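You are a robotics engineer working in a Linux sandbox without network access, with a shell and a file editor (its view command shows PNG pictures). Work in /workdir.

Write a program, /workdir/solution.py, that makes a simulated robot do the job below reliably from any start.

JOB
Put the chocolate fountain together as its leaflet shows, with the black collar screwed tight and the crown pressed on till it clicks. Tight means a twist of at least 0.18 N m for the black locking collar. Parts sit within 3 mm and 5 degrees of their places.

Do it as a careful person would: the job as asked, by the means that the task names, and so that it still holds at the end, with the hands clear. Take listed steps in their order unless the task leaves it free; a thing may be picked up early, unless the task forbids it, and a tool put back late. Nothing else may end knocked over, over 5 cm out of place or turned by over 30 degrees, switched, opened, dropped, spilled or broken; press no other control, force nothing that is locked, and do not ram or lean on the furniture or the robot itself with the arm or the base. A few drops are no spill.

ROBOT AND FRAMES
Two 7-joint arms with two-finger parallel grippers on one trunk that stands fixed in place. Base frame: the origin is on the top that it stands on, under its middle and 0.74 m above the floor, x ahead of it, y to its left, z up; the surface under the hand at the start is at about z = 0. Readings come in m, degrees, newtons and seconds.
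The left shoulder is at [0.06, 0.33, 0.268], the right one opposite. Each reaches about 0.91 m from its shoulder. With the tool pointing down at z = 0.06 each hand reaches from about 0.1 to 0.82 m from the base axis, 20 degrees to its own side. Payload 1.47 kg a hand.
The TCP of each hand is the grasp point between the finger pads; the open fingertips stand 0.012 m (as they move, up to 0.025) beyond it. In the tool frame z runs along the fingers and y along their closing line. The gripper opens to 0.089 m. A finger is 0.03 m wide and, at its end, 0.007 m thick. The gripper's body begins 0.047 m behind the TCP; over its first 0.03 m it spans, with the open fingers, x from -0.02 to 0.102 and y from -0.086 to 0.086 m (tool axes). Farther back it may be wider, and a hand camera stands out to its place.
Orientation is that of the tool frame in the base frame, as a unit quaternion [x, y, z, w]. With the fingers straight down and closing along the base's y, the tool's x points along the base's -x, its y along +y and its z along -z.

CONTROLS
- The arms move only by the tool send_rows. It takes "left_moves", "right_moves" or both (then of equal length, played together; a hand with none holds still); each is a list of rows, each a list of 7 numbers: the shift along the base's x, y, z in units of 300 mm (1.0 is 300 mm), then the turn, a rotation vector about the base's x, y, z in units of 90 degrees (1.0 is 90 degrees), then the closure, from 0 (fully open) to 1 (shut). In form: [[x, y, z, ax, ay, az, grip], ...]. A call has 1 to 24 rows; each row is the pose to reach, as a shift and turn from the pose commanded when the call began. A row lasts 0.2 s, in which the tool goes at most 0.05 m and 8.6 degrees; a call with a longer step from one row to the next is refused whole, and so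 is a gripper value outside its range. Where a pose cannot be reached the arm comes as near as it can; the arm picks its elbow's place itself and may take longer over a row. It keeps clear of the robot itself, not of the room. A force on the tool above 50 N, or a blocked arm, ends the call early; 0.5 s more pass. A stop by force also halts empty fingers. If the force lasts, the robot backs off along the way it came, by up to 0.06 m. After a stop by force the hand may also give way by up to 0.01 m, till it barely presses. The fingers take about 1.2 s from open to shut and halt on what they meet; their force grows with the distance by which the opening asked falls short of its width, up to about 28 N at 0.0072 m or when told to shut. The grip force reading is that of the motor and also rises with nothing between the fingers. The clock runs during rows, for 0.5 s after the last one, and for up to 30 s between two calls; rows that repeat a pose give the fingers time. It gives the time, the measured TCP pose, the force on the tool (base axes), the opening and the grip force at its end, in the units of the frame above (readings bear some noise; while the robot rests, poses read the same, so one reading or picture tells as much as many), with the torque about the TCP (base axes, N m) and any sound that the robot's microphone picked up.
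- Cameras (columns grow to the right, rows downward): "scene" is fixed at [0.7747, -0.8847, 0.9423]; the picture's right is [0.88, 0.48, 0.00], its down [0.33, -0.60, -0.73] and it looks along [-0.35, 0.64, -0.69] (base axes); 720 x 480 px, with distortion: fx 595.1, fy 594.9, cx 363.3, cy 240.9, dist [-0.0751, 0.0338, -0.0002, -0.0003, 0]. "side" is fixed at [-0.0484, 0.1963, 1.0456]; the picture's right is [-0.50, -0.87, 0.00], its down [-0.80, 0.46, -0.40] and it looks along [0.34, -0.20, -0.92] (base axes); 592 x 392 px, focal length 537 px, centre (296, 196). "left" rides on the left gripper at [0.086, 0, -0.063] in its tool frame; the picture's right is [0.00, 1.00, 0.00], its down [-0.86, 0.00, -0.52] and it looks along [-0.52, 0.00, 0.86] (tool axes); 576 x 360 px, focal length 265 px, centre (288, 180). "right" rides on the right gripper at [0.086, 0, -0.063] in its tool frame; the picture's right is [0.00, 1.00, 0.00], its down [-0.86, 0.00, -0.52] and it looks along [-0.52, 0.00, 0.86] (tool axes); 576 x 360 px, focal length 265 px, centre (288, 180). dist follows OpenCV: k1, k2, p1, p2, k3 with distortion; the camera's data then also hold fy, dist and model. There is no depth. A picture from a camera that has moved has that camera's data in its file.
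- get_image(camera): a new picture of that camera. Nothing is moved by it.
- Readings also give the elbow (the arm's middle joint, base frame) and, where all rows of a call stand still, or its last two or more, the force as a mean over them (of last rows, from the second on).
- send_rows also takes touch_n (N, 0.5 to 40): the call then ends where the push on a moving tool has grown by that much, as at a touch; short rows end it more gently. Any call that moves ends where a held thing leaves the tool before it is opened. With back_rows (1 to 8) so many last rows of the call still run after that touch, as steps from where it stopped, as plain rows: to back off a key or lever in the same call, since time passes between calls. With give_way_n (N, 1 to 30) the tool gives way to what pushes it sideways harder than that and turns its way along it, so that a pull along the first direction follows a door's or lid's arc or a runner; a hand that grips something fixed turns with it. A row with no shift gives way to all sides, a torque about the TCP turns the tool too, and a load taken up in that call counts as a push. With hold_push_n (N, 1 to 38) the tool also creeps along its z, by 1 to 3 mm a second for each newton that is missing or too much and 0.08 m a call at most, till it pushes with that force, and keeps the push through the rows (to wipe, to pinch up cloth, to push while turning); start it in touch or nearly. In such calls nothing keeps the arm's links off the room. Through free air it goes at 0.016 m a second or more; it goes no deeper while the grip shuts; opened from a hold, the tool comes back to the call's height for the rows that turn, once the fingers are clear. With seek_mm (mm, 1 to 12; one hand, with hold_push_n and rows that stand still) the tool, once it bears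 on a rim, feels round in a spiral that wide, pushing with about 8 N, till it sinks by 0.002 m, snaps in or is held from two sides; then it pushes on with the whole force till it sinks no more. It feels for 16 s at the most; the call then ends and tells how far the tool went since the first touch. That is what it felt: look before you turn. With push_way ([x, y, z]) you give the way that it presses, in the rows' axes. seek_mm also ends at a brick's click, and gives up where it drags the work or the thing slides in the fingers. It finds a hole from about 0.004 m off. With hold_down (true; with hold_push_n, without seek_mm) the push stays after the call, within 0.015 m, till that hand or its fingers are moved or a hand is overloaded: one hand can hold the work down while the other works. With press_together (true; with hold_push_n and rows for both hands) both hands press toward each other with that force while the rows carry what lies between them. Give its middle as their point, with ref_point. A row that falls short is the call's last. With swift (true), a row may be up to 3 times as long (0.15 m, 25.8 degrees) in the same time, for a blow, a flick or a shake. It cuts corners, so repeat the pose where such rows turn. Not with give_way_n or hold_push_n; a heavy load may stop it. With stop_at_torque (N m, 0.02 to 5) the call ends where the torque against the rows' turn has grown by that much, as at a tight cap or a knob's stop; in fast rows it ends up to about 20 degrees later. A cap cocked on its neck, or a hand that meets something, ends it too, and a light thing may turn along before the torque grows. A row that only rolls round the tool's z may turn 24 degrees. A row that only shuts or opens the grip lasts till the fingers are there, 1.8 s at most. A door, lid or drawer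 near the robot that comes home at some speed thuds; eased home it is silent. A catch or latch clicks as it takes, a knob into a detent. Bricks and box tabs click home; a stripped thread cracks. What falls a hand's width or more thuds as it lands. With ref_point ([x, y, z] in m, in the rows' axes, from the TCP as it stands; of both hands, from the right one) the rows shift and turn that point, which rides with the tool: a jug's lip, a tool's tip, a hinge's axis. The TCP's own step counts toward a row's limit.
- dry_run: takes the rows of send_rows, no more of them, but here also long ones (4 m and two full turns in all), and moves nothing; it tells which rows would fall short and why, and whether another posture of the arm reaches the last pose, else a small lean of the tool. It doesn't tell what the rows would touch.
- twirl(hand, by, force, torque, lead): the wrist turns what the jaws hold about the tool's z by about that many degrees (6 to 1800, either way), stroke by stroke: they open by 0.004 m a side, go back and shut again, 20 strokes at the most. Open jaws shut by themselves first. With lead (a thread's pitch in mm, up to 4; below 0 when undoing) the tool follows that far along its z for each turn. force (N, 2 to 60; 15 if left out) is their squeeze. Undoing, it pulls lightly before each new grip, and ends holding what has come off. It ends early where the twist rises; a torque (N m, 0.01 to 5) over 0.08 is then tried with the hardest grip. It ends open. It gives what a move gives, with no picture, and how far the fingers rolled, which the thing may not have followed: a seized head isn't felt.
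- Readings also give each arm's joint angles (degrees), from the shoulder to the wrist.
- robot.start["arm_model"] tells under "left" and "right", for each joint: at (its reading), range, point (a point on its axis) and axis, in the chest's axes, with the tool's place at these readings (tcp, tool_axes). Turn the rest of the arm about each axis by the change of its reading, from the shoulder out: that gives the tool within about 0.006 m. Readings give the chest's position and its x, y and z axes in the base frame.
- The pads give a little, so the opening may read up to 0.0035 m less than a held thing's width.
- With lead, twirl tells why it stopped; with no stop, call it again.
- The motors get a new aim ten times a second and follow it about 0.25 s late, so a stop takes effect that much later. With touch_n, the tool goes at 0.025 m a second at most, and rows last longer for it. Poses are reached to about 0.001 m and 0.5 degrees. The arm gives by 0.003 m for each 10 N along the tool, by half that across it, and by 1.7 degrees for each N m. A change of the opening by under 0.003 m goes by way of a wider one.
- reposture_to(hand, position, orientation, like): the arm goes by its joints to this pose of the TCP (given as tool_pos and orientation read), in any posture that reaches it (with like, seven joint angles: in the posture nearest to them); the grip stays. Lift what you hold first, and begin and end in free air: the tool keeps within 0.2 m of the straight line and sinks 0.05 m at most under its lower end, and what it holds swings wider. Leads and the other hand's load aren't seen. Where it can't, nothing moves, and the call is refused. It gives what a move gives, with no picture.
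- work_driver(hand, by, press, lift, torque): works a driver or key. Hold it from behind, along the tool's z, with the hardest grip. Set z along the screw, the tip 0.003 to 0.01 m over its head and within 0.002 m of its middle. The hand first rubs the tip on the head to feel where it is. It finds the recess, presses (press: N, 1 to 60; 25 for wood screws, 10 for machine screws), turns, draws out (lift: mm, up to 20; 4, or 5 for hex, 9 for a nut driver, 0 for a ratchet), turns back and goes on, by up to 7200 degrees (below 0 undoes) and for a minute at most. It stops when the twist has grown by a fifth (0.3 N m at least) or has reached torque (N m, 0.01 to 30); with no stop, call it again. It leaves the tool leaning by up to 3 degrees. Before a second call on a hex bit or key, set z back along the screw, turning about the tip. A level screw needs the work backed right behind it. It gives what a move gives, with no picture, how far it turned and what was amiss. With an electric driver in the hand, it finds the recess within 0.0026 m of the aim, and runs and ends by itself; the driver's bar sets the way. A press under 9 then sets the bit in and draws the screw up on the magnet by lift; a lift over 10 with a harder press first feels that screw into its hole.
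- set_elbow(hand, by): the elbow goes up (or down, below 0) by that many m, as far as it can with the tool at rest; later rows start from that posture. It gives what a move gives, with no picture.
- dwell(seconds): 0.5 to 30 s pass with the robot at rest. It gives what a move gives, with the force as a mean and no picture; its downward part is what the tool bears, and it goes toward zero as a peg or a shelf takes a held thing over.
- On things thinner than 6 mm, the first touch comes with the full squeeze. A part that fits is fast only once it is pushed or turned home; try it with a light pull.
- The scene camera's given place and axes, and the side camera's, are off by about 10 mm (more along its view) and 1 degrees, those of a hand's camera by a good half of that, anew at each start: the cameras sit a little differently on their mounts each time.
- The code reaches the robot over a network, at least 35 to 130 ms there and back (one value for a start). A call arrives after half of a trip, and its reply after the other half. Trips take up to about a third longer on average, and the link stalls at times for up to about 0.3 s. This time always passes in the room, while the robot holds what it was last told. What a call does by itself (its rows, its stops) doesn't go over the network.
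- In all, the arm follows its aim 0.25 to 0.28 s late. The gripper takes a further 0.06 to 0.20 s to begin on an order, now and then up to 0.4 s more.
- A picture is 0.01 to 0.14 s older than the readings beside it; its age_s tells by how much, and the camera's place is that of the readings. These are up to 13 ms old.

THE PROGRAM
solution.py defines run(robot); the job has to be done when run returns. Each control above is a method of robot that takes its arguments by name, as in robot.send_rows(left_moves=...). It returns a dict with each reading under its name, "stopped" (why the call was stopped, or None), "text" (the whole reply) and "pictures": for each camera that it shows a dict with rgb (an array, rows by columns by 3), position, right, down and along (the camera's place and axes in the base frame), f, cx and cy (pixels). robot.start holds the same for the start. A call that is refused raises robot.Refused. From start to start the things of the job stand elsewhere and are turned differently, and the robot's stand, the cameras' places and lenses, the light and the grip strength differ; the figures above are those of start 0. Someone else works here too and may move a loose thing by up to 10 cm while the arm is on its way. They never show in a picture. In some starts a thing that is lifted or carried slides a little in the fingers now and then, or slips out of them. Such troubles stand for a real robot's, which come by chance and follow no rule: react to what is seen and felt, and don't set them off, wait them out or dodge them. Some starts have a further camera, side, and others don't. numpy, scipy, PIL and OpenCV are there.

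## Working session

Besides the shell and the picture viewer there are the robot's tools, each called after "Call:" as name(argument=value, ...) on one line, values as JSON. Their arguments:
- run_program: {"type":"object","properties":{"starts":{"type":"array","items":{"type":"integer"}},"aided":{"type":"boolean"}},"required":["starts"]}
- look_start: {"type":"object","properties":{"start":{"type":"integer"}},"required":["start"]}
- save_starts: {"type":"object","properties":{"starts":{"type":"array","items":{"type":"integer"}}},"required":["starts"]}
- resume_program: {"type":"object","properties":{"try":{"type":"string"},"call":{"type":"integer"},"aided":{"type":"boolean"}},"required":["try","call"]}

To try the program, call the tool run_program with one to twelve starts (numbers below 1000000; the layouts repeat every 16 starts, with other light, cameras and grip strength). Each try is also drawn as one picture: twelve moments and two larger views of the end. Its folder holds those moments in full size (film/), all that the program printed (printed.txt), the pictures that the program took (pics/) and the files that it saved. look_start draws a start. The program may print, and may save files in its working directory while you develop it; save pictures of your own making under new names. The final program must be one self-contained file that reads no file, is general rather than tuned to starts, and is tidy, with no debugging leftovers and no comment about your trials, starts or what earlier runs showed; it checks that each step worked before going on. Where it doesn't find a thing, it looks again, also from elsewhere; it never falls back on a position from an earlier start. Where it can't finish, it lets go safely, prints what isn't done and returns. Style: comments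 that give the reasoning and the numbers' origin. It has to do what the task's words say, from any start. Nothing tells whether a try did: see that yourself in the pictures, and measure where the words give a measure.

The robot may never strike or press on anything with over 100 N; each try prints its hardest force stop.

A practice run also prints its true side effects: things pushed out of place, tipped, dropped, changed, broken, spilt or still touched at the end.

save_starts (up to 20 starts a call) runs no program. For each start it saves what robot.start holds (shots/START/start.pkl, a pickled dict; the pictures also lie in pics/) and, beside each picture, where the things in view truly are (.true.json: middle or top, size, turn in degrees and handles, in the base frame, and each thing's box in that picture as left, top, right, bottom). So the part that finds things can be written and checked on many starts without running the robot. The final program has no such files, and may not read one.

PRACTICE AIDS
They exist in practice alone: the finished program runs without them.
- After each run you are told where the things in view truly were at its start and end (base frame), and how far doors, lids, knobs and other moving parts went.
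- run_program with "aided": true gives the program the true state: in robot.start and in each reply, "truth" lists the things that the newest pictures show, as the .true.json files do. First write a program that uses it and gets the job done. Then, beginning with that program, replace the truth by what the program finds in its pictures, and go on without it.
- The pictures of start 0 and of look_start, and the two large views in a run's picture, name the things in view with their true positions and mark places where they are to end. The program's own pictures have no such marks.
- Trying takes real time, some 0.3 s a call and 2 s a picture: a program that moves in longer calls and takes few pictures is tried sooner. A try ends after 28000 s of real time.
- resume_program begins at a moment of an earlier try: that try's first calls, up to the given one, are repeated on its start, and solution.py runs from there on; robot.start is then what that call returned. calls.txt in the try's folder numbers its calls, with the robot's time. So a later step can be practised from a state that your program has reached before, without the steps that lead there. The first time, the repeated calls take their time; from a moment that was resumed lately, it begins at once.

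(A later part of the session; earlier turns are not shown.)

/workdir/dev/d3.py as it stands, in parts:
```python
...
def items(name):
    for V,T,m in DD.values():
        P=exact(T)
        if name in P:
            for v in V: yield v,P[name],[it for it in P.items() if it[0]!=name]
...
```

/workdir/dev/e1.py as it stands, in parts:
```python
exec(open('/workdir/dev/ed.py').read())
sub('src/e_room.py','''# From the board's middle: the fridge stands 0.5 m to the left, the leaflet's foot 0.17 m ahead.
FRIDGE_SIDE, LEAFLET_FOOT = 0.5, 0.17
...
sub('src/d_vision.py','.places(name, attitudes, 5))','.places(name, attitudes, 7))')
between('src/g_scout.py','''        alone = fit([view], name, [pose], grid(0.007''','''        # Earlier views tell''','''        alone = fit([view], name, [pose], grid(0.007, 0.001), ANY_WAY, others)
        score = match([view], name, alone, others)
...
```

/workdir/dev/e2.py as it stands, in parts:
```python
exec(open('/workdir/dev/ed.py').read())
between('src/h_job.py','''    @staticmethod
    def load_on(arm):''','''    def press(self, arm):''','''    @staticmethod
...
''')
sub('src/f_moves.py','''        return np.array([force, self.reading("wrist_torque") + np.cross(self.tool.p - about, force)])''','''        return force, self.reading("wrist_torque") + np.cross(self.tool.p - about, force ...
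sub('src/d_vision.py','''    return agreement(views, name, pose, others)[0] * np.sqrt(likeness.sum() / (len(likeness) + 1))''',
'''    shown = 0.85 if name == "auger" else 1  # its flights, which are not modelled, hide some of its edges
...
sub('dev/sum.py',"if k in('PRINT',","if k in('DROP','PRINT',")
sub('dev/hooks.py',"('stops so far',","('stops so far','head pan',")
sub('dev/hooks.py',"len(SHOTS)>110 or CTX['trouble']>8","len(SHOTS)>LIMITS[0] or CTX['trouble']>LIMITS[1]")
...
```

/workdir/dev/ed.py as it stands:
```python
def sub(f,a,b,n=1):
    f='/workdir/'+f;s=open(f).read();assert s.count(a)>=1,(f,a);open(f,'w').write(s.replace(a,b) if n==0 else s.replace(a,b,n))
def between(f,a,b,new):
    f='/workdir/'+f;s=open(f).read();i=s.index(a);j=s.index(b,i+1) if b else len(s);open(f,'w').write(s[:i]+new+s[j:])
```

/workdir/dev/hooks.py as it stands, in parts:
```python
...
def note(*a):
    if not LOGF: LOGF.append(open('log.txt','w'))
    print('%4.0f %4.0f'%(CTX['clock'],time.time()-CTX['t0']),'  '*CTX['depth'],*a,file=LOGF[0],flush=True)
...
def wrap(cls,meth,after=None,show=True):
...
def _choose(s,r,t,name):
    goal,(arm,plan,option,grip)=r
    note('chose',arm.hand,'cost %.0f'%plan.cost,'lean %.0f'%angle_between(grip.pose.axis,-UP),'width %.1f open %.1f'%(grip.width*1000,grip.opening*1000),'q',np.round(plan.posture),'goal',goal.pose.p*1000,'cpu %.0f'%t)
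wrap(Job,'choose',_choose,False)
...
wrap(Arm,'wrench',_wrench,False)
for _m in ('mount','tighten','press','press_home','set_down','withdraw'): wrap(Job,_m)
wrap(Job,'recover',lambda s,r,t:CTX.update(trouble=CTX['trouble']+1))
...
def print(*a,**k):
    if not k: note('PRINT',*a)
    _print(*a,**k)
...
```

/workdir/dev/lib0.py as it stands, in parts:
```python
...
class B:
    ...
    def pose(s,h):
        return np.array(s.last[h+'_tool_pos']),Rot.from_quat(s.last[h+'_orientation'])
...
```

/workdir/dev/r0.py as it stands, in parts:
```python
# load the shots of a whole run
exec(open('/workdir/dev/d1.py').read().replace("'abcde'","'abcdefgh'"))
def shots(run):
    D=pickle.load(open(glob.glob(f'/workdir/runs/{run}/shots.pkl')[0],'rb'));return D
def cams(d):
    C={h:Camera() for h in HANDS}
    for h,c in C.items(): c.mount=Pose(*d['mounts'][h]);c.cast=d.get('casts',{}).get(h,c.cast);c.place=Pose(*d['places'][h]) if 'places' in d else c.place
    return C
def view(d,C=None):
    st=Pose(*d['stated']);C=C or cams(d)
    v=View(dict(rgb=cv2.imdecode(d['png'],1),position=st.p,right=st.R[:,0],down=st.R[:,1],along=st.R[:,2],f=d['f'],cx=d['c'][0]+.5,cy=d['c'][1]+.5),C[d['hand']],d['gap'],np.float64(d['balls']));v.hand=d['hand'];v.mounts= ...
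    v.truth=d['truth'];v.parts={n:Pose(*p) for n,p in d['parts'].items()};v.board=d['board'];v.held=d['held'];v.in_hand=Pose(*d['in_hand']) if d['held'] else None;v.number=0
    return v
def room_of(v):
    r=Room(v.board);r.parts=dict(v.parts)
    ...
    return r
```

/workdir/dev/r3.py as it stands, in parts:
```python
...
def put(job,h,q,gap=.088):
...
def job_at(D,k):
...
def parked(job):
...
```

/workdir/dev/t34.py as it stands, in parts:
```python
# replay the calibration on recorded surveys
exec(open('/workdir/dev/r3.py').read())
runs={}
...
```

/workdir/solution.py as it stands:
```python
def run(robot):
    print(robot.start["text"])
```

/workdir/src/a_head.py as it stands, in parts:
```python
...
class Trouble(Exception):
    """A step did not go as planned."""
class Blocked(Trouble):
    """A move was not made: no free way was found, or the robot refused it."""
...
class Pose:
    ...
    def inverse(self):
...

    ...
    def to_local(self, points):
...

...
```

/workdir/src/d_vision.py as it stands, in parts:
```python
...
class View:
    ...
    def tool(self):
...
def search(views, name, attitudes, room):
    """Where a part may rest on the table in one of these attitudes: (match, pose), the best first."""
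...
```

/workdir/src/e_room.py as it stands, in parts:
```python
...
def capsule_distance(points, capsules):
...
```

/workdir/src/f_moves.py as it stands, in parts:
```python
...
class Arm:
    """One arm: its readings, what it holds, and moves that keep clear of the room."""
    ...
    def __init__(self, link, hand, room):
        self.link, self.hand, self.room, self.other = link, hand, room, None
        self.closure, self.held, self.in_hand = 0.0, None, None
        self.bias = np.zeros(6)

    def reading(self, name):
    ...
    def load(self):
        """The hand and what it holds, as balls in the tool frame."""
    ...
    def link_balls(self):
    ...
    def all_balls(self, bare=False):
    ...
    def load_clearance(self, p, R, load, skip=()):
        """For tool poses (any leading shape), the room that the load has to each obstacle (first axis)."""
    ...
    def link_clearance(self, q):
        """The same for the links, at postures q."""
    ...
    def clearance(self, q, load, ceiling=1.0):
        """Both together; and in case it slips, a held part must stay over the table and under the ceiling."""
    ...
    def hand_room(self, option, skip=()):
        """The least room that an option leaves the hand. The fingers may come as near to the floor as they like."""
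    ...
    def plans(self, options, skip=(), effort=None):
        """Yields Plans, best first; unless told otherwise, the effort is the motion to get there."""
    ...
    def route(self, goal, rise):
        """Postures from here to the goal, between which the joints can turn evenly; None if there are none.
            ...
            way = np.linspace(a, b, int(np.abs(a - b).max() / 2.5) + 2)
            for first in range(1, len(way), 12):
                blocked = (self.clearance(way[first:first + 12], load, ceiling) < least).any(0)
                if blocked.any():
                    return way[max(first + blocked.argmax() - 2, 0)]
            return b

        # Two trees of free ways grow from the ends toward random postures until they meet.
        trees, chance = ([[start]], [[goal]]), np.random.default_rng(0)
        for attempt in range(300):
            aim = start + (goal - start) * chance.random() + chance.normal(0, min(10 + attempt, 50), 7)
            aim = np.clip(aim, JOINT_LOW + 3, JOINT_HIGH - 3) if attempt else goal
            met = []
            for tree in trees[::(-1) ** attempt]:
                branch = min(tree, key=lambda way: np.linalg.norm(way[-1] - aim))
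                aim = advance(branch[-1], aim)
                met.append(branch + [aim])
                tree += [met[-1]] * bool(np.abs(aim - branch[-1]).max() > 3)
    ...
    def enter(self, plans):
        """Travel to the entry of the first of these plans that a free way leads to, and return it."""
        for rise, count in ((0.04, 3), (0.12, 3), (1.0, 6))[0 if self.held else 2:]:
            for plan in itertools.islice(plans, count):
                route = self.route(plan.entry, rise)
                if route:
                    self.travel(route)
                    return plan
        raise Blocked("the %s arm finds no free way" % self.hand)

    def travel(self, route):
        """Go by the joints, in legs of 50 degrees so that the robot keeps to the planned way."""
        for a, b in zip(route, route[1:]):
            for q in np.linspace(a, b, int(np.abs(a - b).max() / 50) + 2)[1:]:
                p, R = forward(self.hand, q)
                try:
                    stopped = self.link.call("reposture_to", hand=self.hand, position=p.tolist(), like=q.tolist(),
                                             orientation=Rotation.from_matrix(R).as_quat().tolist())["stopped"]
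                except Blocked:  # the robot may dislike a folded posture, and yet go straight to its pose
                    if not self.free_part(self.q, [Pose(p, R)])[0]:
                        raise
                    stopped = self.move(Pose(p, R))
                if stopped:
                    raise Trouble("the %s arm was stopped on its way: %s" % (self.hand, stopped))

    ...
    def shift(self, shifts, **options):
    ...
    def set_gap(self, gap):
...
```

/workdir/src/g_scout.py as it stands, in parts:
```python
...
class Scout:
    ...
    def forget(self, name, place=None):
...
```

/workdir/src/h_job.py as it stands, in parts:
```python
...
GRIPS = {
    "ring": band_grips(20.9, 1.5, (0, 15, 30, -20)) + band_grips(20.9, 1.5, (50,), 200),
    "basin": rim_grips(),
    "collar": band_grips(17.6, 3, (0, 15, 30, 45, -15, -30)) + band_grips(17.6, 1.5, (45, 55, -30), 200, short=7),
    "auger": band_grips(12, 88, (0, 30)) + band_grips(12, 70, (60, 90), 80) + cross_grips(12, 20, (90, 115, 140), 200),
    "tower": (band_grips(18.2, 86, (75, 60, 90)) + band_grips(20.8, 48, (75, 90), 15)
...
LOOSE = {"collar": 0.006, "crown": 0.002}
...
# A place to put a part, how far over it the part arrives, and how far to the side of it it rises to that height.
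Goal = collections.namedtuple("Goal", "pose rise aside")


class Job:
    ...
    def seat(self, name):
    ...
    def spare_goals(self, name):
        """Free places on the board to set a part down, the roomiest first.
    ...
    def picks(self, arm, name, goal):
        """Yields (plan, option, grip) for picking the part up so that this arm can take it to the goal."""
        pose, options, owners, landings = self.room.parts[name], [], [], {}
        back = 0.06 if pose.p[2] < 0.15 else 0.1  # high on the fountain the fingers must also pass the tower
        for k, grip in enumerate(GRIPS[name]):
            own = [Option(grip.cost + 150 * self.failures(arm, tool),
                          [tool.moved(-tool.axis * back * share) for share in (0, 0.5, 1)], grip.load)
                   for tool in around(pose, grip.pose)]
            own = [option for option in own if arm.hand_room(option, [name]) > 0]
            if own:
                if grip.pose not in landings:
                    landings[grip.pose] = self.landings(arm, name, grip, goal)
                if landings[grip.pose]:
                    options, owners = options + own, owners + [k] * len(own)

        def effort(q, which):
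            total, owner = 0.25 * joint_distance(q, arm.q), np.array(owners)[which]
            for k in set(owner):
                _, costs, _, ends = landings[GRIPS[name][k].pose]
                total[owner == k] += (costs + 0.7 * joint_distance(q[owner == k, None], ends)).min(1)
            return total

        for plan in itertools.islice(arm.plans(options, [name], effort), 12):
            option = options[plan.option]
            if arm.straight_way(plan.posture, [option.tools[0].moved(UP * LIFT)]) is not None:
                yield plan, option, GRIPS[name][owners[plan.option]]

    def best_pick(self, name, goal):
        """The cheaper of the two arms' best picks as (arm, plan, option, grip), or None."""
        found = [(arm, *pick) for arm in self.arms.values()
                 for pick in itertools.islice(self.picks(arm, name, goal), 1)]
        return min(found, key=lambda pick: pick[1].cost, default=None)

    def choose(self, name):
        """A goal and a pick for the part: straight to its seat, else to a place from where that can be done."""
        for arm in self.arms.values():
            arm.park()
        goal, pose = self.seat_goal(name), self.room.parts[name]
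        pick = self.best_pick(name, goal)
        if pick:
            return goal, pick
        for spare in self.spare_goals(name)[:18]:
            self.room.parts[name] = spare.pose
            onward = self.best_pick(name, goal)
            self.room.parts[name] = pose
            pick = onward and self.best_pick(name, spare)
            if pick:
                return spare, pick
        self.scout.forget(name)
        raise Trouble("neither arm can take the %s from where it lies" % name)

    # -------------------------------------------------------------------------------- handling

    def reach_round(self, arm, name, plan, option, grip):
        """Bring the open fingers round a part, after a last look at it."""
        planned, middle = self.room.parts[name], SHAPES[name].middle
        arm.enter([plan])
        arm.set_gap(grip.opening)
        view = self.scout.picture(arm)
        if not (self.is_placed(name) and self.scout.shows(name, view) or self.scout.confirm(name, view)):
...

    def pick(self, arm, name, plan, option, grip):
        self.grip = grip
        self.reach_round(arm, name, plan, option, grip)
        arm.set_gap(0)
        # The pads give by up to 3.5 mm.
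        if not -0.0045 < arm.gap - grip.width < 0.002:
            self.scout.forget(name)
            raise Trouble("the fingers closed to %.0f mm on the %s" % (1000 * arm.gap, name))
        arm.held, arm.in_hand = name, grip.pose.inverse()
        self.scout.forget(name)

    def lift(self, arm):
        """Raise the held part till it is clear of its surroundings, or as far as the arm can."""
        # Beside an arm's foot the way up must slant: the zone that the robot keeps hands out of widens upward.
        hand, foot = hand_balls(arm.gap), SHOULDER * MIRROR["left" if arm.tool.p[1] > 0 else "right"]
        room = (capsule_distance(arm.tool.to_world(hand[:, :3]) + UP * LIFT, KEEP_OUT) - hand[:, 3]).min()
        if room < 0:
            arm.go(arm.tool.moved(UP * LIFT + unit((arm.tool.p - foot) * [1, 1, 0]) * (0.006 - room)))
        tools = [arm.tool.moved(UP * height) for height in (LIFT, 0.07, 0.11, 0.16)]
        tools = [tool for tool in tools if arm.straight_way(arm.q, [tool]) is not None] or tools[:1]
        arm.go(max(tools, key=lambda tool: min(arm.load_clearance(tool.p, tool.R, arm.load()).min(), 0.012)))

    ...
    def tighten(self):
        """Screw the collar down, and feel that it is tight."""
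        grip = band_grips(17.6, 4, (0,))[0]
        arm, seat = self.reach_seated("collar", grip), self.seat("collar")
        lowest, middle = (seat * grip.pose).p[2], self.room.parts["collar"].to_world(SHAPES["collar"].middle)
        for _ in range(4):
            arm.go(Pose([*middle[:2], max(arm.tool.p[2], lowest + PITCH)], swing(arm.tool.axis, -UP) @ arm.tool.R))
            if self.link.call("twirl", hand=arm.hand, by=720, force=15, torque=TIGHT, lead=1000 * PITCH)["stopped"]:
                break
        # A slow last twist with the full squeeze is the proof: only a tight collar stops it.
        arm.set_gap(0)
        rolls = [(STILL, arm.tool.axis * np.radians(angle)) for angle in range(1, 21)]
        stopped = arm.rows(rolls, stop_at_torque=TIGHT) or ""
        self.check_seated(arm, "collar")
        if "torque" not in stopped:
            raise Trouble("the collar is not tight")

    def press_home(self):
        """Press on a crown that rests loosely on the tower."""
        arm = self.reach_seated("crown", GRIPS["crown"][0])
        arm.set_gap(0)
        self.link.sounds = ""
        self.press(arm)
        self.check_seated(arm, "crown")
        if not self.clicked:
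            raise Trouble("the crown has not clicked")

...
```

```bash
cd /workdir; cat > dev/t36.py <<'EOF'
exec(open('/workdir/dev/r3.py').read())
np.set_printoptions(precision=0,suppress=True,linewidth=220)
D=shots('030_start77');job,v=job_at(D,32);L,R=job.arms['left'],job.arms['right']
put(job,'right',[-24.8,-20.3,0,70.5,0,89.7,59.8],.0508)
names=['floor','fridge','leaflet','stand','cupb']+list(job.room.parts)
print(names)
for q in ([107.7,25.8,-11.2,121.2,-37.4,25.8,-46.8],[108.1,18.3,-8.7,123.0,-35.2,32.2,-48.7],D[32]['q']):
    q=np.array(q);put(job,'left',q,.0525)
    print(q,L.tool.p*1000);print(' links',L.link_clearance(q)*1000);print(' load',L.load_clearance(L.tool.p,L.tool.R,L.load())*1000)
    B=L.all_balls();O=R.link_balls();d=distance_matrix(B[:,:3],O[:,:3])-B[:,3:]-O[:,3];i,j=np.unravel_index(d.argmin(),d.shape);print(' nearest to other',d.min()*1000,i,len(LINK_RADII),B[i]*1000,O[j]*1000)
    for nm,C in (('keep',KEEP_OUT),('feet',FEET),('stand',STAND)):
        d=capsule_distance(B[:,:3],C)-B[:,3];d[:8]=1;i=d.argmin();print(' ',nm,'%.0f'%(d.min()*1000),i,B[i]*1000,L.tool.to_local(B[i,:3])*1000)
put(job,'left',np.array([108.1,18.3,-8.7,123.0,-35.2,32.2,-48.7]),.0525)
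goal=np.r_[PARKED['left'][:6],-48.7];t=time.time();print(L.route(goal,1.0),time.time()-t)
EOF
python3 dev/t36.py; ls dev/e*.py; sed -n 1,40p dev/e6.py
```

```text
['floor', 'fridge', 'leaflet', 'stand', 'cupb', 'base', 'large tier', 'medium tier', 'small tier', 'crown', 'ring', 'basin', 'collar', 'auger', 'tower']
[108.  26. -11. 121. -37.  26. -47.] [  31. -212.   40.]
 links [123.  94. 495.   9.  94. 275. 367. 396. 229. 215. 338. 263. 332. 302.  86.  63. 273.  -0.]
 load [  8. 630. 464.  77.  95. 293. 333. 350. 160. 513. 347. 279. 350. 355.   7.   8.  46.]
 nearest to other 41.98345575844752 26 34 [  42. -126.  289.   42.] [  81. -248.  309.   46.]
  keep 8 127 [  14. -263.  107.   12.] [  0. -67. -54.]
  feet 17 127 [  14. -263.  107.   12.] [  0. -67. -54.]
  stand 21 21 [  4. -20. 375.  44.] [ -91.   97. -364.]
[108.  18.  -9. 123. -35.  32. -49.] [  16. -200.   86.]
 links [169.  94. 495.   1.  79. 307. 397. 428. 269. 215. 370. 296. 363. 319. 134.  81. 269.   9.]
 load [ 54. 618. 495.  82.  80. 305. 353. 369. 182. 513. 362. 290. 362. 363.  32.  26.  32.]
 nearest to other 50.658610651235875 26 34 [  26. -112.  334.   42.] [  67. -243.  349.   46.]
  keep 26 127 [  -1. -252.  153.   12.] [ -0. -67. -54.]
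  feet 35 127 [  -1. -252.  153.   12.] [ -0. -67. -54.]
  stand 13 28 [-20. -74. 308.  48.] [ -43.   64. -247.]
[108.  17. -10. 124. -32.  31. -52.] [  19. -199.   91.]
 links [176.  93. 495.   3.  88. 301. 394. 425. 269. 215. 364. 291. 357. 311. 141.  80. 267.  12.]
 load [ 59. 617. 495.  83.  84. 300. 350. 368. 182. 510. 358. 286. 357. 357.  35.  25.  27.]
 nearest to other 53.879163880451124 26 34 [  35. -106.  338.   42.] [  67. -243.  349.   46.]
  keep 25 127 [   3. -250.  158.   12.] [ -0. -67. -54.]
  feet 34 127 [   3. -250.  158.   12.] [ -0. -67. -54.]
  stand 15 28 [-14. -71. 313.  48.] [ -39.   66. -247.]
None 3.6944403648376465
dev/e1.py
dev/e2.py
dev/e3.py
dev/e4.py
dev/e5.py
dev/e6.py
dev/e7.py
dev/ed.py

import pickle,re
def run(robot):
    job=Job(robot);job.room.unknown=.17;job.room.board=np.array([.375,0]);out=[];f=open('log.txt','w');rng=np.random.default_rng(0)
    for hand,places in (('right',[((.27,.2,.25),(.06,.33)),((.27,-.2,.25),(.06,-.33)),((.27,-.05,.25),(0,0))]),):
        arm=job.arms[hand];arm.other.park()
        for place,aim in places:
            arm.enter(arm.plans([Option(0,[Pose(place,tool_axes(h,30))],arm.load()) for h in (150.,180.,210.)]))
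            for gap in (.043,.07):
                arm.set_gap(gap);T0=arm.read_tool;n=0;H=hand_balls(gap)
                for k in range(3000):
                    b=rng.uniform(-110,110);lean=rng.choice([0.,15.,30.,45.,60.,-30.]);R=tool_axes(b+180*(lean>=0)+rng.uniform(-40,40),lean)
                    z=rng.choice([.003,.003,.012,.03])-((H[:,:3]@R.T)[:,2]-H[:,3]).min()
                    way=rot_z(b)[:,0];A=Pose(np.r_[aim,z]+way*.19,R);U=Pose([*A.p[:2],.2],R)
                    if A.p[0]<.02 or np.linalg.norm(A.p-T0.p)>.4: continue
                    w=follow(hand,arm.q,U);w=None if w is None else follow(hand,w[-1],A)
                    if w is None or (capsule_distance(A.to_world(H[:,:3]),FEET+STAND)-H[:,3]).min()<.035 or follow(hand,w[-1],Pose(A.p-way*.09,R)) is None: continue
                    d=np.arange(0,.19,.001);c=[(capsule_distance(A.moved(-way*x).to_world(H[:,:3]),FEET+STAND)-H[:,3]).min() for x in d]
                    x0=d[np.argmax(np.array(c)<.045)];P=[A.moved(-way*(x0+.003*i)) for i in range(20)]
                    tw=Rotation.from_matrix(R@T0.R.T).as_rotvec()/(np.pi/2)
                    r=robot.dry_run(**{hand+'_moves':[[*(t.p-T0.p)/.3,*tw,arm.closure] for t in [U,A]+P]})
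                    out.append(dict(gap=gap,P=[p.p for p in [U,A]+P],R=R,text=r['text'],q=w[-1],aim=aim,lean=lean,b=b));n+=1
                    if n<3: print(r['text'],file=f,flush=True)
                    if n>=(90 if gap<.06 else 30): break
    pickle.dump(out,open('dry.pkl','wb'))
```

```bash
cd /workdir; cat > /tmp/e.py <<'EOF'
exec(open('/workdir/dev/ed.py').read())
D,E,F,G,H='src/d_vision.py','src/e_room.py','src/f_moves.py','src/g_scout.py','src/h_job.py'
sub(F,'''        self.bias = np.zeros(6)
''','''        self.bias, self.trail, self.chance = np.zeros(6), [], np.random.default_rng(0)
''')
sub(F,'''        trees, chance = ([[start]], [[goal]]), np.random.default_rng(0)
''','''        trees, chance = ([[start]], [[goal]]), self.chance
''')
between(F,'''        for rise, count in ((0.04, 3)''','''    def travel(''','''        plans = list(itertools.islice(plans, 6))
        for rise, count in ((0.04, 3), (0.12, 3), (1.0, 6))[0 if self.held else 2:]:
            for plan in plans[:count]:
                route = self.route(plan.entry, rise)
                if route:
                    self.trail = route
                    self.travel(route)
                    return plan
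        if plans and self.trail and self.retrace():
            return self.enter(plans)
        raise Blocked("the %s arm finds no free way" % self.hand)

    def retrace(self):
        """Leave a tight spot by the way that the arm came, if that is still free; returns whether it did."""
        route, self.trail = [self.q] + self.trail[::-1], []
        room = self.clearance(np.vstack([np.linspace(a, b, 60) for a, b in zip(route, route[1:])]), self.load())
        if (room.min(1) < np.minimum(room[:, 0], 0) - 0.003).any():
            return False
        self.travel(route)
        return True

''')
between(H,'''    def pick(self, arm''','''    def lift(''','''    def grasp(self, arm, name):
        """Shut the fingers, and tell by their gap that they hold the part; the pads give by up to 3.5 mm."""
        arm.set_gap(0)
        if not -0.0045 < arm.gap - self.grip.width < 0.002:
            self.scout.forget(name)
            raise Trouble("the fingers closed to %.0f mm on the %s" % (1000 * arm.gap, name))

    def pick(self, arm, name, plan, option, grip):
        self.grip = grip
        self.reach_round(arm, name, plan, option, grip)
        self.grasp(arm, name)
        if name in LOOSE:  # if it is fast on the fountain after all, a rise of 2 mm pulls with some 6 N
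            arm.shift([UP * 0.002] * 4)
            if arm.reading("mean force")[2] < -3.5:
                self.room.parts[name] = self.seat(name)
                raise Trouble("the %s is fast already" % name)
        arm.held, arm.in_hand = name, grip.pose.inverse()
        self.scout.forget(name)

''')
sub(H,'''        # A slow last twist with the full squeeze is the proof: only a tight collar stops it.
        arm.set_gap(0)
''','''        # A slow last twist with the full squeeze is the proof: only a tight collar stops it.
        self.grasp(arm, "collar")
''')
sub(H,'''GRIPS["crown"][0])
        arm.set_gap(0)
''','''GRIPS["crown"][0])
        self.grasp(arm, "crown")
''')
sub('dev/hooks.py',"for _m in ('mount',","wrap(Arm,'retrace',lambda s,r,t:note('PRINT retrace',s.hand,r),False)\nfor _m in ('mount',")
EOF
python3 /tmp/e.py; dev/mk.sh abcdefgh; python3 dev/lint.py | grep -v ^word
cat > dev/t37.py <<'EOF'
exec(open('/workdir/dev/r3.py').read())
np.set_printoptions(precision=0,suppress=True,linewidth=220)
D=shots('030_start77');job,v=job_at(D,32);L,R=job.arms['left'],job.arms['right']
def trav(s,route):
    print('  travel',s.hand,len(route));put(job,s.hand,route[-1],s.gap)
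Arm.travel=trav
rt=Arm.retrace
def r2(s): x=rt(s);print('  retrace',x);return x
Arm.retrace=r2
put(job,'right',[-24.8,-20.3,0,70.5,0,89.7,59.8],.0508);parked(job)
for k in range(5):
    t=time.time()
    try: goal,(arm,plan,option,grip)=job.choose('tower')
    except Trouble as e: print(e);break
    tool=option.tools[0];print(arm.hand,'cost %.0f'%plan.cost,tool.p*1000,plan.posture,'room %.0f'%(1000*arm.hand_room(option,['tower'])),'links',arm.link_clearance(plan.posture)[[3,-1]]*1000,goal.aside,'%.0fs'%(time.time()-t))
    job.failed.append((arm,tool))
    try: arm.enter([plan])
    except Blocked as e: print(e)
    if k==0: put(job,'left',np.array([108.1,18.3,-8.7,123.0,-35.2,32.2,-48.7]),.0525)
EOF
python3 dev/t37.py
```

```text
unused def run 1958
undefined set()
left cost 334 [  35. -214.   35.] [110.  27. -14. 122. -32.  23. -52.] room 3 links [9. 3.] 0.1366 5s
  travel left 4
  travel left 5
  retrace True
  travel left 2
left cost 484 [  35. -214.   35.] [110.  27. -14. 122. -32.  23. -52.] room 3 links [9. 3.] 0.1366 9s
  travel left 3
  retrace True
the left arm finds no free way
left cost 634 [  35. -214.   35.] [110.  27. -14. 122. -32.  23. -52.] room 3 links [9. 3.] 0.1366 5s
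the left arm finds no free way
left cost 784 [  35. -214.   35.] [110.  27. -14. 122. -32.  23. -52.] room 3 links [9. 3.] 0.1366 5s
the left arm finds no free way
left cost 934 [  35. -214.   35.] [110.  27. -14. 122. -32.  23. -52.] room 3 links [9. 3.] 0.1366 6s
the left arm finds no free way
```

```bash
cd /workdir; python3 - <<'EOF'
import glob,re,collections,numpy as np
C=collections.defaultdict(list)
for f in glob.glob('runs/0[23][0368]_*/log.txt'):
    if int(f[5:8])<23: continue
    n=None
    for l in open(f):
        m=re.search(r' mount (.*)',l)
        if m: n=m.group(1)
        m=re.search(r'chose (\w+) cost (\d+).*goal \[(.*?)\]',l)
        if m: C[n].append(int(m.group(2)))
for n,c in C.items(): print(n,len(c),np.percentile(c,[10,50,90]).round(),sorted(c)[-8:])
EOF
cat > dev/t38.py <<'EOF'
exec(open('/workdir/dev/r3.py').read())
np.set_printoptions(precision=0,suppress=True,linewidth=220)
D=shots('030_start77');job,v=job_at(D,32);parked(job);name='tower';print(job.room.parts[name].p*1000,job.room.parts[name].axis*100)
for sp in job.spare_goals(name)[:18]:
    t=time.time();p=job.best_pick(name,sp)
    print(sp.pose.p*1000,sp.pose.axis*100,p and (p[0].hand,round(p[1].cost),p[2].tools[0].p*1000,p[3].cost,p[1].posture),'%.0fs'%(time.time()-t))
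EOF
python3 dev/t38.py
```

```text
ring 46 [122. 122. 126.] [126, 126, 126, 126, 126, 126, 126, 128]
basin 54 [36. 42. 47.] [46, 47, 47, 47, 48, 50, 52, 53]
collar 50 [103. 112. 206.] [189, 201, 206, 209, 264, 286, 337, 364]
auger 45 [35. 40. 52.] [46, 48, 49, 54, 57, 76, 77, 77]
tower 56 [117. 154. 250.] [245, 246, 255, 272, 310, 336, 341, 395]
large tier 45 [ 99. 108. 116.] [113, 114, 115, 116, 118, 118, 119, 119]
medium tier 49 [107. 109. 117.] [113, 113, 117, 118, 118, 141, 141, 146]
small tier 48 [126. 154. 178.] [176, 177, 178, 179, 180, 184, 217, 229]
crown 47 [ 90. 120. 148.] [130, 133, 141, 159, 166, 168, 194, 232]
[ 142. -217.   26.] [-100.   -0.   -3.]
[478. 184.  36.] [-100.    0.   -7.] ('left', 200, array([ 118., -211.,   36.]), 60, array([  23.,   44.,   55.,  125., -101.,   22.,  -24.])) 5s
[350. 237.  36.] [ 71. -71.  -7.] ('left', 241, array([ 118., -211.,   36.]), 60, array([104.,  34., -36., 121., -87., -23.,  -8.])) 5s
[360. 152.  36.] [100.   0.  -7.] ('left', 329, array([ 118., -211.,   36.]), 60, array([119.,  43., -54., 120., -82., -35.,  -4.])) 5s
[382. 237.  36.] [ 71. -71.  -7.] ('left', 221, array([ 118., -211.,   36.]), 60, array([  23.,   44.,   55.,  125., -101.,   22.,  -24.])) 5s
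[467. 259.  36.] [  -0. -100.   -7.] ('left', 148, array([ 127., -215.,   33.]), 60, array([  50.,   42.,   19.,  102.,   44.,   58., -152.])) 5s
[488. 131.  36.] [-71.  71.  -7.] ('left', 225, array([ 118., -211.,   36.]), 60, array([  23.,   44.,   55.,  125., -101.,   22.,  -24.])) 5s
[371. 141.  36.] [  0. 100.  -7.] ('left', 223, array([ 118., -211.,   36.]), 60, array([  23.,   44.,   55.,  125., -101.,   22.,  -24.])) 5s
[424. 163.  36.] [-71.  71.  -7.] ('left', 230, array([ 118., -211.,   36.]), 60, array([119.,  43., -54., 120., -82., -35.,  -4.])) 5s
[446. 216.  36.] [-100.    0.   -7.] ('left', 209, array([ 118., -211.,   36.]), 60, array([  23.,   44.,   55.,  125., -101.,   22.,  -24.])) 5s
[371. 291.  36.] [  -0. -100.   -7.] ('left', 228, array([ 118., -211.,   36.]), 60, array([  23.,   44.,   55.,  125., -101.,   22.,  -24.])) 5s
[318. 269.  36.] [ 71. -71.  -7.] ('left', 242, array([  35., -214.,   35.]), 0.0, array([110.,  27., -14., 122., -32.,  23., -52.])) 5s
[328. 216.  36.] [100.   0.  -7.] ('left', 244, array([ 118., -211.,   36.]), 60, array([119.,  43., -54., 120., -82., -35.,  -4.])) 5s
[350. 163.  36.] [71. 71. -7.] ('left', 215, array([ 118., -211.,   36.]), 60, array([  23.,   44.,   55.,  125., -101.,   22.,  -24.])) 5s
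[403. 141.  36.] [  0. 100.  -7.] ('left', 219, array([ 118., -211.,   36.]), 60, array([  23.,   44.,   55.,  125., -101.,   22.,  -24.])) 5s
[456. 163.  36.] [-71.  71.  -7.] ('left', 215, array([ 118., -211.,   36.]), 60, array([119.,  43., -54., 120., -82., -35.,  -4.])) 5s
[478. 216.  36.] [-100.    0.   -7.] ('left', 203, array([ 118., -211.,   36.]), 60, array([  23.,   44.,   55.,  125., -101.,   22.,  -24.])) 5s
[456. 269.  36.] [-71. -71.  -7.] ('left', 137, array([ 127., -215.,   33.]), 60, array([  50.,   42.,   19.,  102.,   44.,   58., -152.])) 5s
[403. 291.  36.] [  -0. -100.   -7.] ('left', 219, array([ 118., -211.,   36.]), 60, array([  15.,   55.,   66.,  126., -105.,   34.,  152.])) 5s
```

```bash
cd /workdir; cat > /tmp/e.py <<'EOF'
exec(open('/workdir/dev/ed.py').read())
D,E,F,G,H='src/d_vision.py','src/e_room.py','src/f_moves.py','src/g_scout.py','src/h_job.py'
between(H,'''        pick = self.best_pick(name, goal)
        if pick:''','''    # -------------------------------------------------------------------------------- handling''','''        direct = self.best_pick(name, goal)
        # An easy pick costs up to 250. A dearer one is cramped or has failed, so two easier ones are the safer way.
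        limit = direct.plan.cost - 60 if direct else np.inf
        for spare in self.spare_goals(name)[:18] if limit > 250 else ():
            pick = self.best_pick(name, spare)
            if pick and pick.plan.cost < limit:
                self.room.parts[name] = spare.pose
                onward = self.best_pick(name, goal)
                self.room.parts[name] = pose
                if onward and onward.plan.cost < limit:
                    return spare, pick
        if not direct:
            self.scout.forget(name)
            raise Trouble("neither arm can take the %s from where it lies" % name)
        return goal, direct

''')
sub(H,'''Goal = collections.namedtuple("Goal", "pose rise aside")
''','''Goal = collections.namedtuple("Goal", "pose rise aside")
Pick = collections.namedtuple("Pick", "arm plan option grip")
''')
sub(H,'''"""Yields (plan, option, grip) for picking the part up so that this arm can take it to the goal."""''','''"""Yields the ways for this arm to pick the part up so that it can take it to the goal, best first."""''')
sub(H,'''                yield plan, option, GRIPS[name][owners[plan.option]]
''','''                yield Pick(arm, plan, option, GRIPS[name][owners[plan.option]])
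''')
between(H,'''        """The cheaper of the two arms' best''','''    def choose(''','''        """The cheaper of the two arms' best picks, or None."""
        found = [pick for arm in self.arms.values() for pick in itertools.islice(self.picks(arm, name, goal), 1)]
        return min(found, key=lambda pick: pick.plan.cost, default=None)

''')
EOF
python3 /tmp/e.py; dev/mk.sh abcdefgh; python3 dev/lint.py | grep -v ^word; sed -i 's/range(5)/range(2)/; s/^    if k==0.*//' dev/t37.py; python3 dev/t37.py; cat dev/t31.py
```

```text
unused def run 1961
undefined set()
left cost 200 [ 118. -211.   36.] [  23.   44.   55.  125. -101.   22.  -24.] room 13 links [95. 17.] 0.0 16s
  travel left 3
  travel left 3
left cost 219 [ 118. -211.   36.] [ 78.  25.   4. 136.  -7. -11.  88.] room 13 links [55. 17.] 0.0 16s
  travel left 3
# offline: can each part be taken after someone moved it by 5 to 10 cm?   t31.py seed count [names]
__name__='x';exec(open('/workdir/dev/t2.py').read())
def displaced(seed,names):
    rng=np.random.default_rng(seed);n=int(rng.integers(16));job,T=setup(n);name=names[rng.integers(len(names))];room=job.room
    for k in SEATS:
        if k==name: break
        room.parts[k]=job.seat(k);room.mounted.append(k)
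    p0=room.parts[name]
    for _ in range(200):
        s=rot_z(rng.uniform(0,360))[:,0]*rng.uniform(.05,.1);m=p0.to_world(SHAPES[name].middle)+s
        tilt=LYING[name] if abs(p0.axis[2])<.5 else 0;p=SHAPES[name].resting(tilt,np.degrees(np.arctan2(p0.axis[1],p0.axis[0]))).moved(m*[1,1,0])
        c=p.to_world(BULKS[name].cover[:,:3]);low=c[c[:,2]<.009];p=p.moved(UP*room.floor(low).max());c=p.to_world(BULKS[name].cover[:,:3])
        if room.floor(m)<room.floor(low).max(): continue
        if min(np.min(room.distances(c,[name])[1:]),capsule_distance(c,FEET).min())<.003 or abs(m[1]-room.board[1])>.42: continue
        if np.linalg.norm(c[:,None,:2]-job.stubs,axis=-1).min()<.014: continue
        room.parts[name]=p;return job,name,n
    return None,name,n
if len(sys.argv)>2 and sys.argv[1].isdigit():
  names=sys.argv[3].split(',') if len(sys.argv)>3 else ['collar','collar','crown','crown','tower','tower','small tier','medium tier','large tier','basin']
  names=[x.replace('_',' ') for x in names]
  for seed in range(int(sys.argv[1]),int(sys.argv[1])+int(sys.argv[2])):
    job,name,n=displaced(seed,names)
    if job is None: continue
    t=time.time();m=(job.room.parts[name].to_world(SHAPES[name].middle)*1000).round();goal=job.seat_goal(name)
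    pick=job.best_pick(name,goal);r='direct'
    if not pick:
        r='NONE'
        for spare in job.spare_goals(name)[:18:6]:
            pick=job.best_pick(name,spare)
            if pick: r='stage';break
    print(seed,n,name,m,'board',job.room.board.round(3),r,pick and '%s %.0f room %.3f'%(pick[0].hand,pick[1].cost,pick[0].hand_room(pick[2],[name])),'%.0fs'%(time.time()-t),flush=True)
```

```bash
cd /workdir; ls; ls dev; ls runs | tail -5; wc -l solution.py src/*; cat dev/mk.sh
```

```text
dev
pics
runs
shots
solution.py
src
start0
cal0.py
cal0.txt
cal1.py
cal1.txt
carve.py
carve2.py
chaos.py
colours.pkl
corner.pkl
d1.py
d10.py
d2.py
d3.py
d4.py
d5.py
d6.py
d7.py
d8.py
d9.py
e1.py
e2.py
e3.py
e4.py
e5.py
e6.py
e7.py
ed.py
fake.py
fk0.py
hooks.py
kin.py
kin0.py
kinlib.py
lay.py
lib0.py
lint.py
m0.png
m1.png
m2.png
m3.png
meas.py
mk.sh
mont.py
mounts.pkl
par.sh
plan0.py
pr.sh
r0.py
r1.py
r2.py
r3.py
r4.py
sheet.py
src_0300
stops.pkl
stunts.py
sum.py
t1.py
t10.py
t11.py
t12.py
t13.py
t14.py
t15.py
t16.py
t17.py
t18.py
t19.py
t2.py
t20.py
t21.py
t22.py
t23.py
t24.py
t25.py
t26.py
t27.py
t28.py
t29.py
t3.py
t30.py
t31.py
t32.py
t33.py
t34.py
t35.py
t36.py
t37.py
t38.py
t4.py
t5.py
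t6.py
t7.py
t8.py
t9.py
tints.pkl
tw.py
util.py
v.png
v2.png
wall.py
why.py
x0.py
x1.py
x2.py
x3.py
x4.py
x5.py
x6.py
x7.py
x8.py
x9.py
030_start80
030_start81
030_start82
032_start77
033_start77
  1969 solution.py
   110 src/a_head.py
   157 src/b_arm.py
   127 src/c_shape.py
   413 src/d_vision.py
    98 src/e_room.py
   319 src/f_moves.py
   257 src/g_scout.py
   488 src/h_job.py
  3938 total
#!/bin/bash
# mk.sh letters files...
cd /workdir; L=$1; shift
(for ((i=0;i<${#L};i++)); do cat src/${L:$i:1}_*.py; done; cat "$@" </dev/null) > solution.py
python3 -c "import solution"
```

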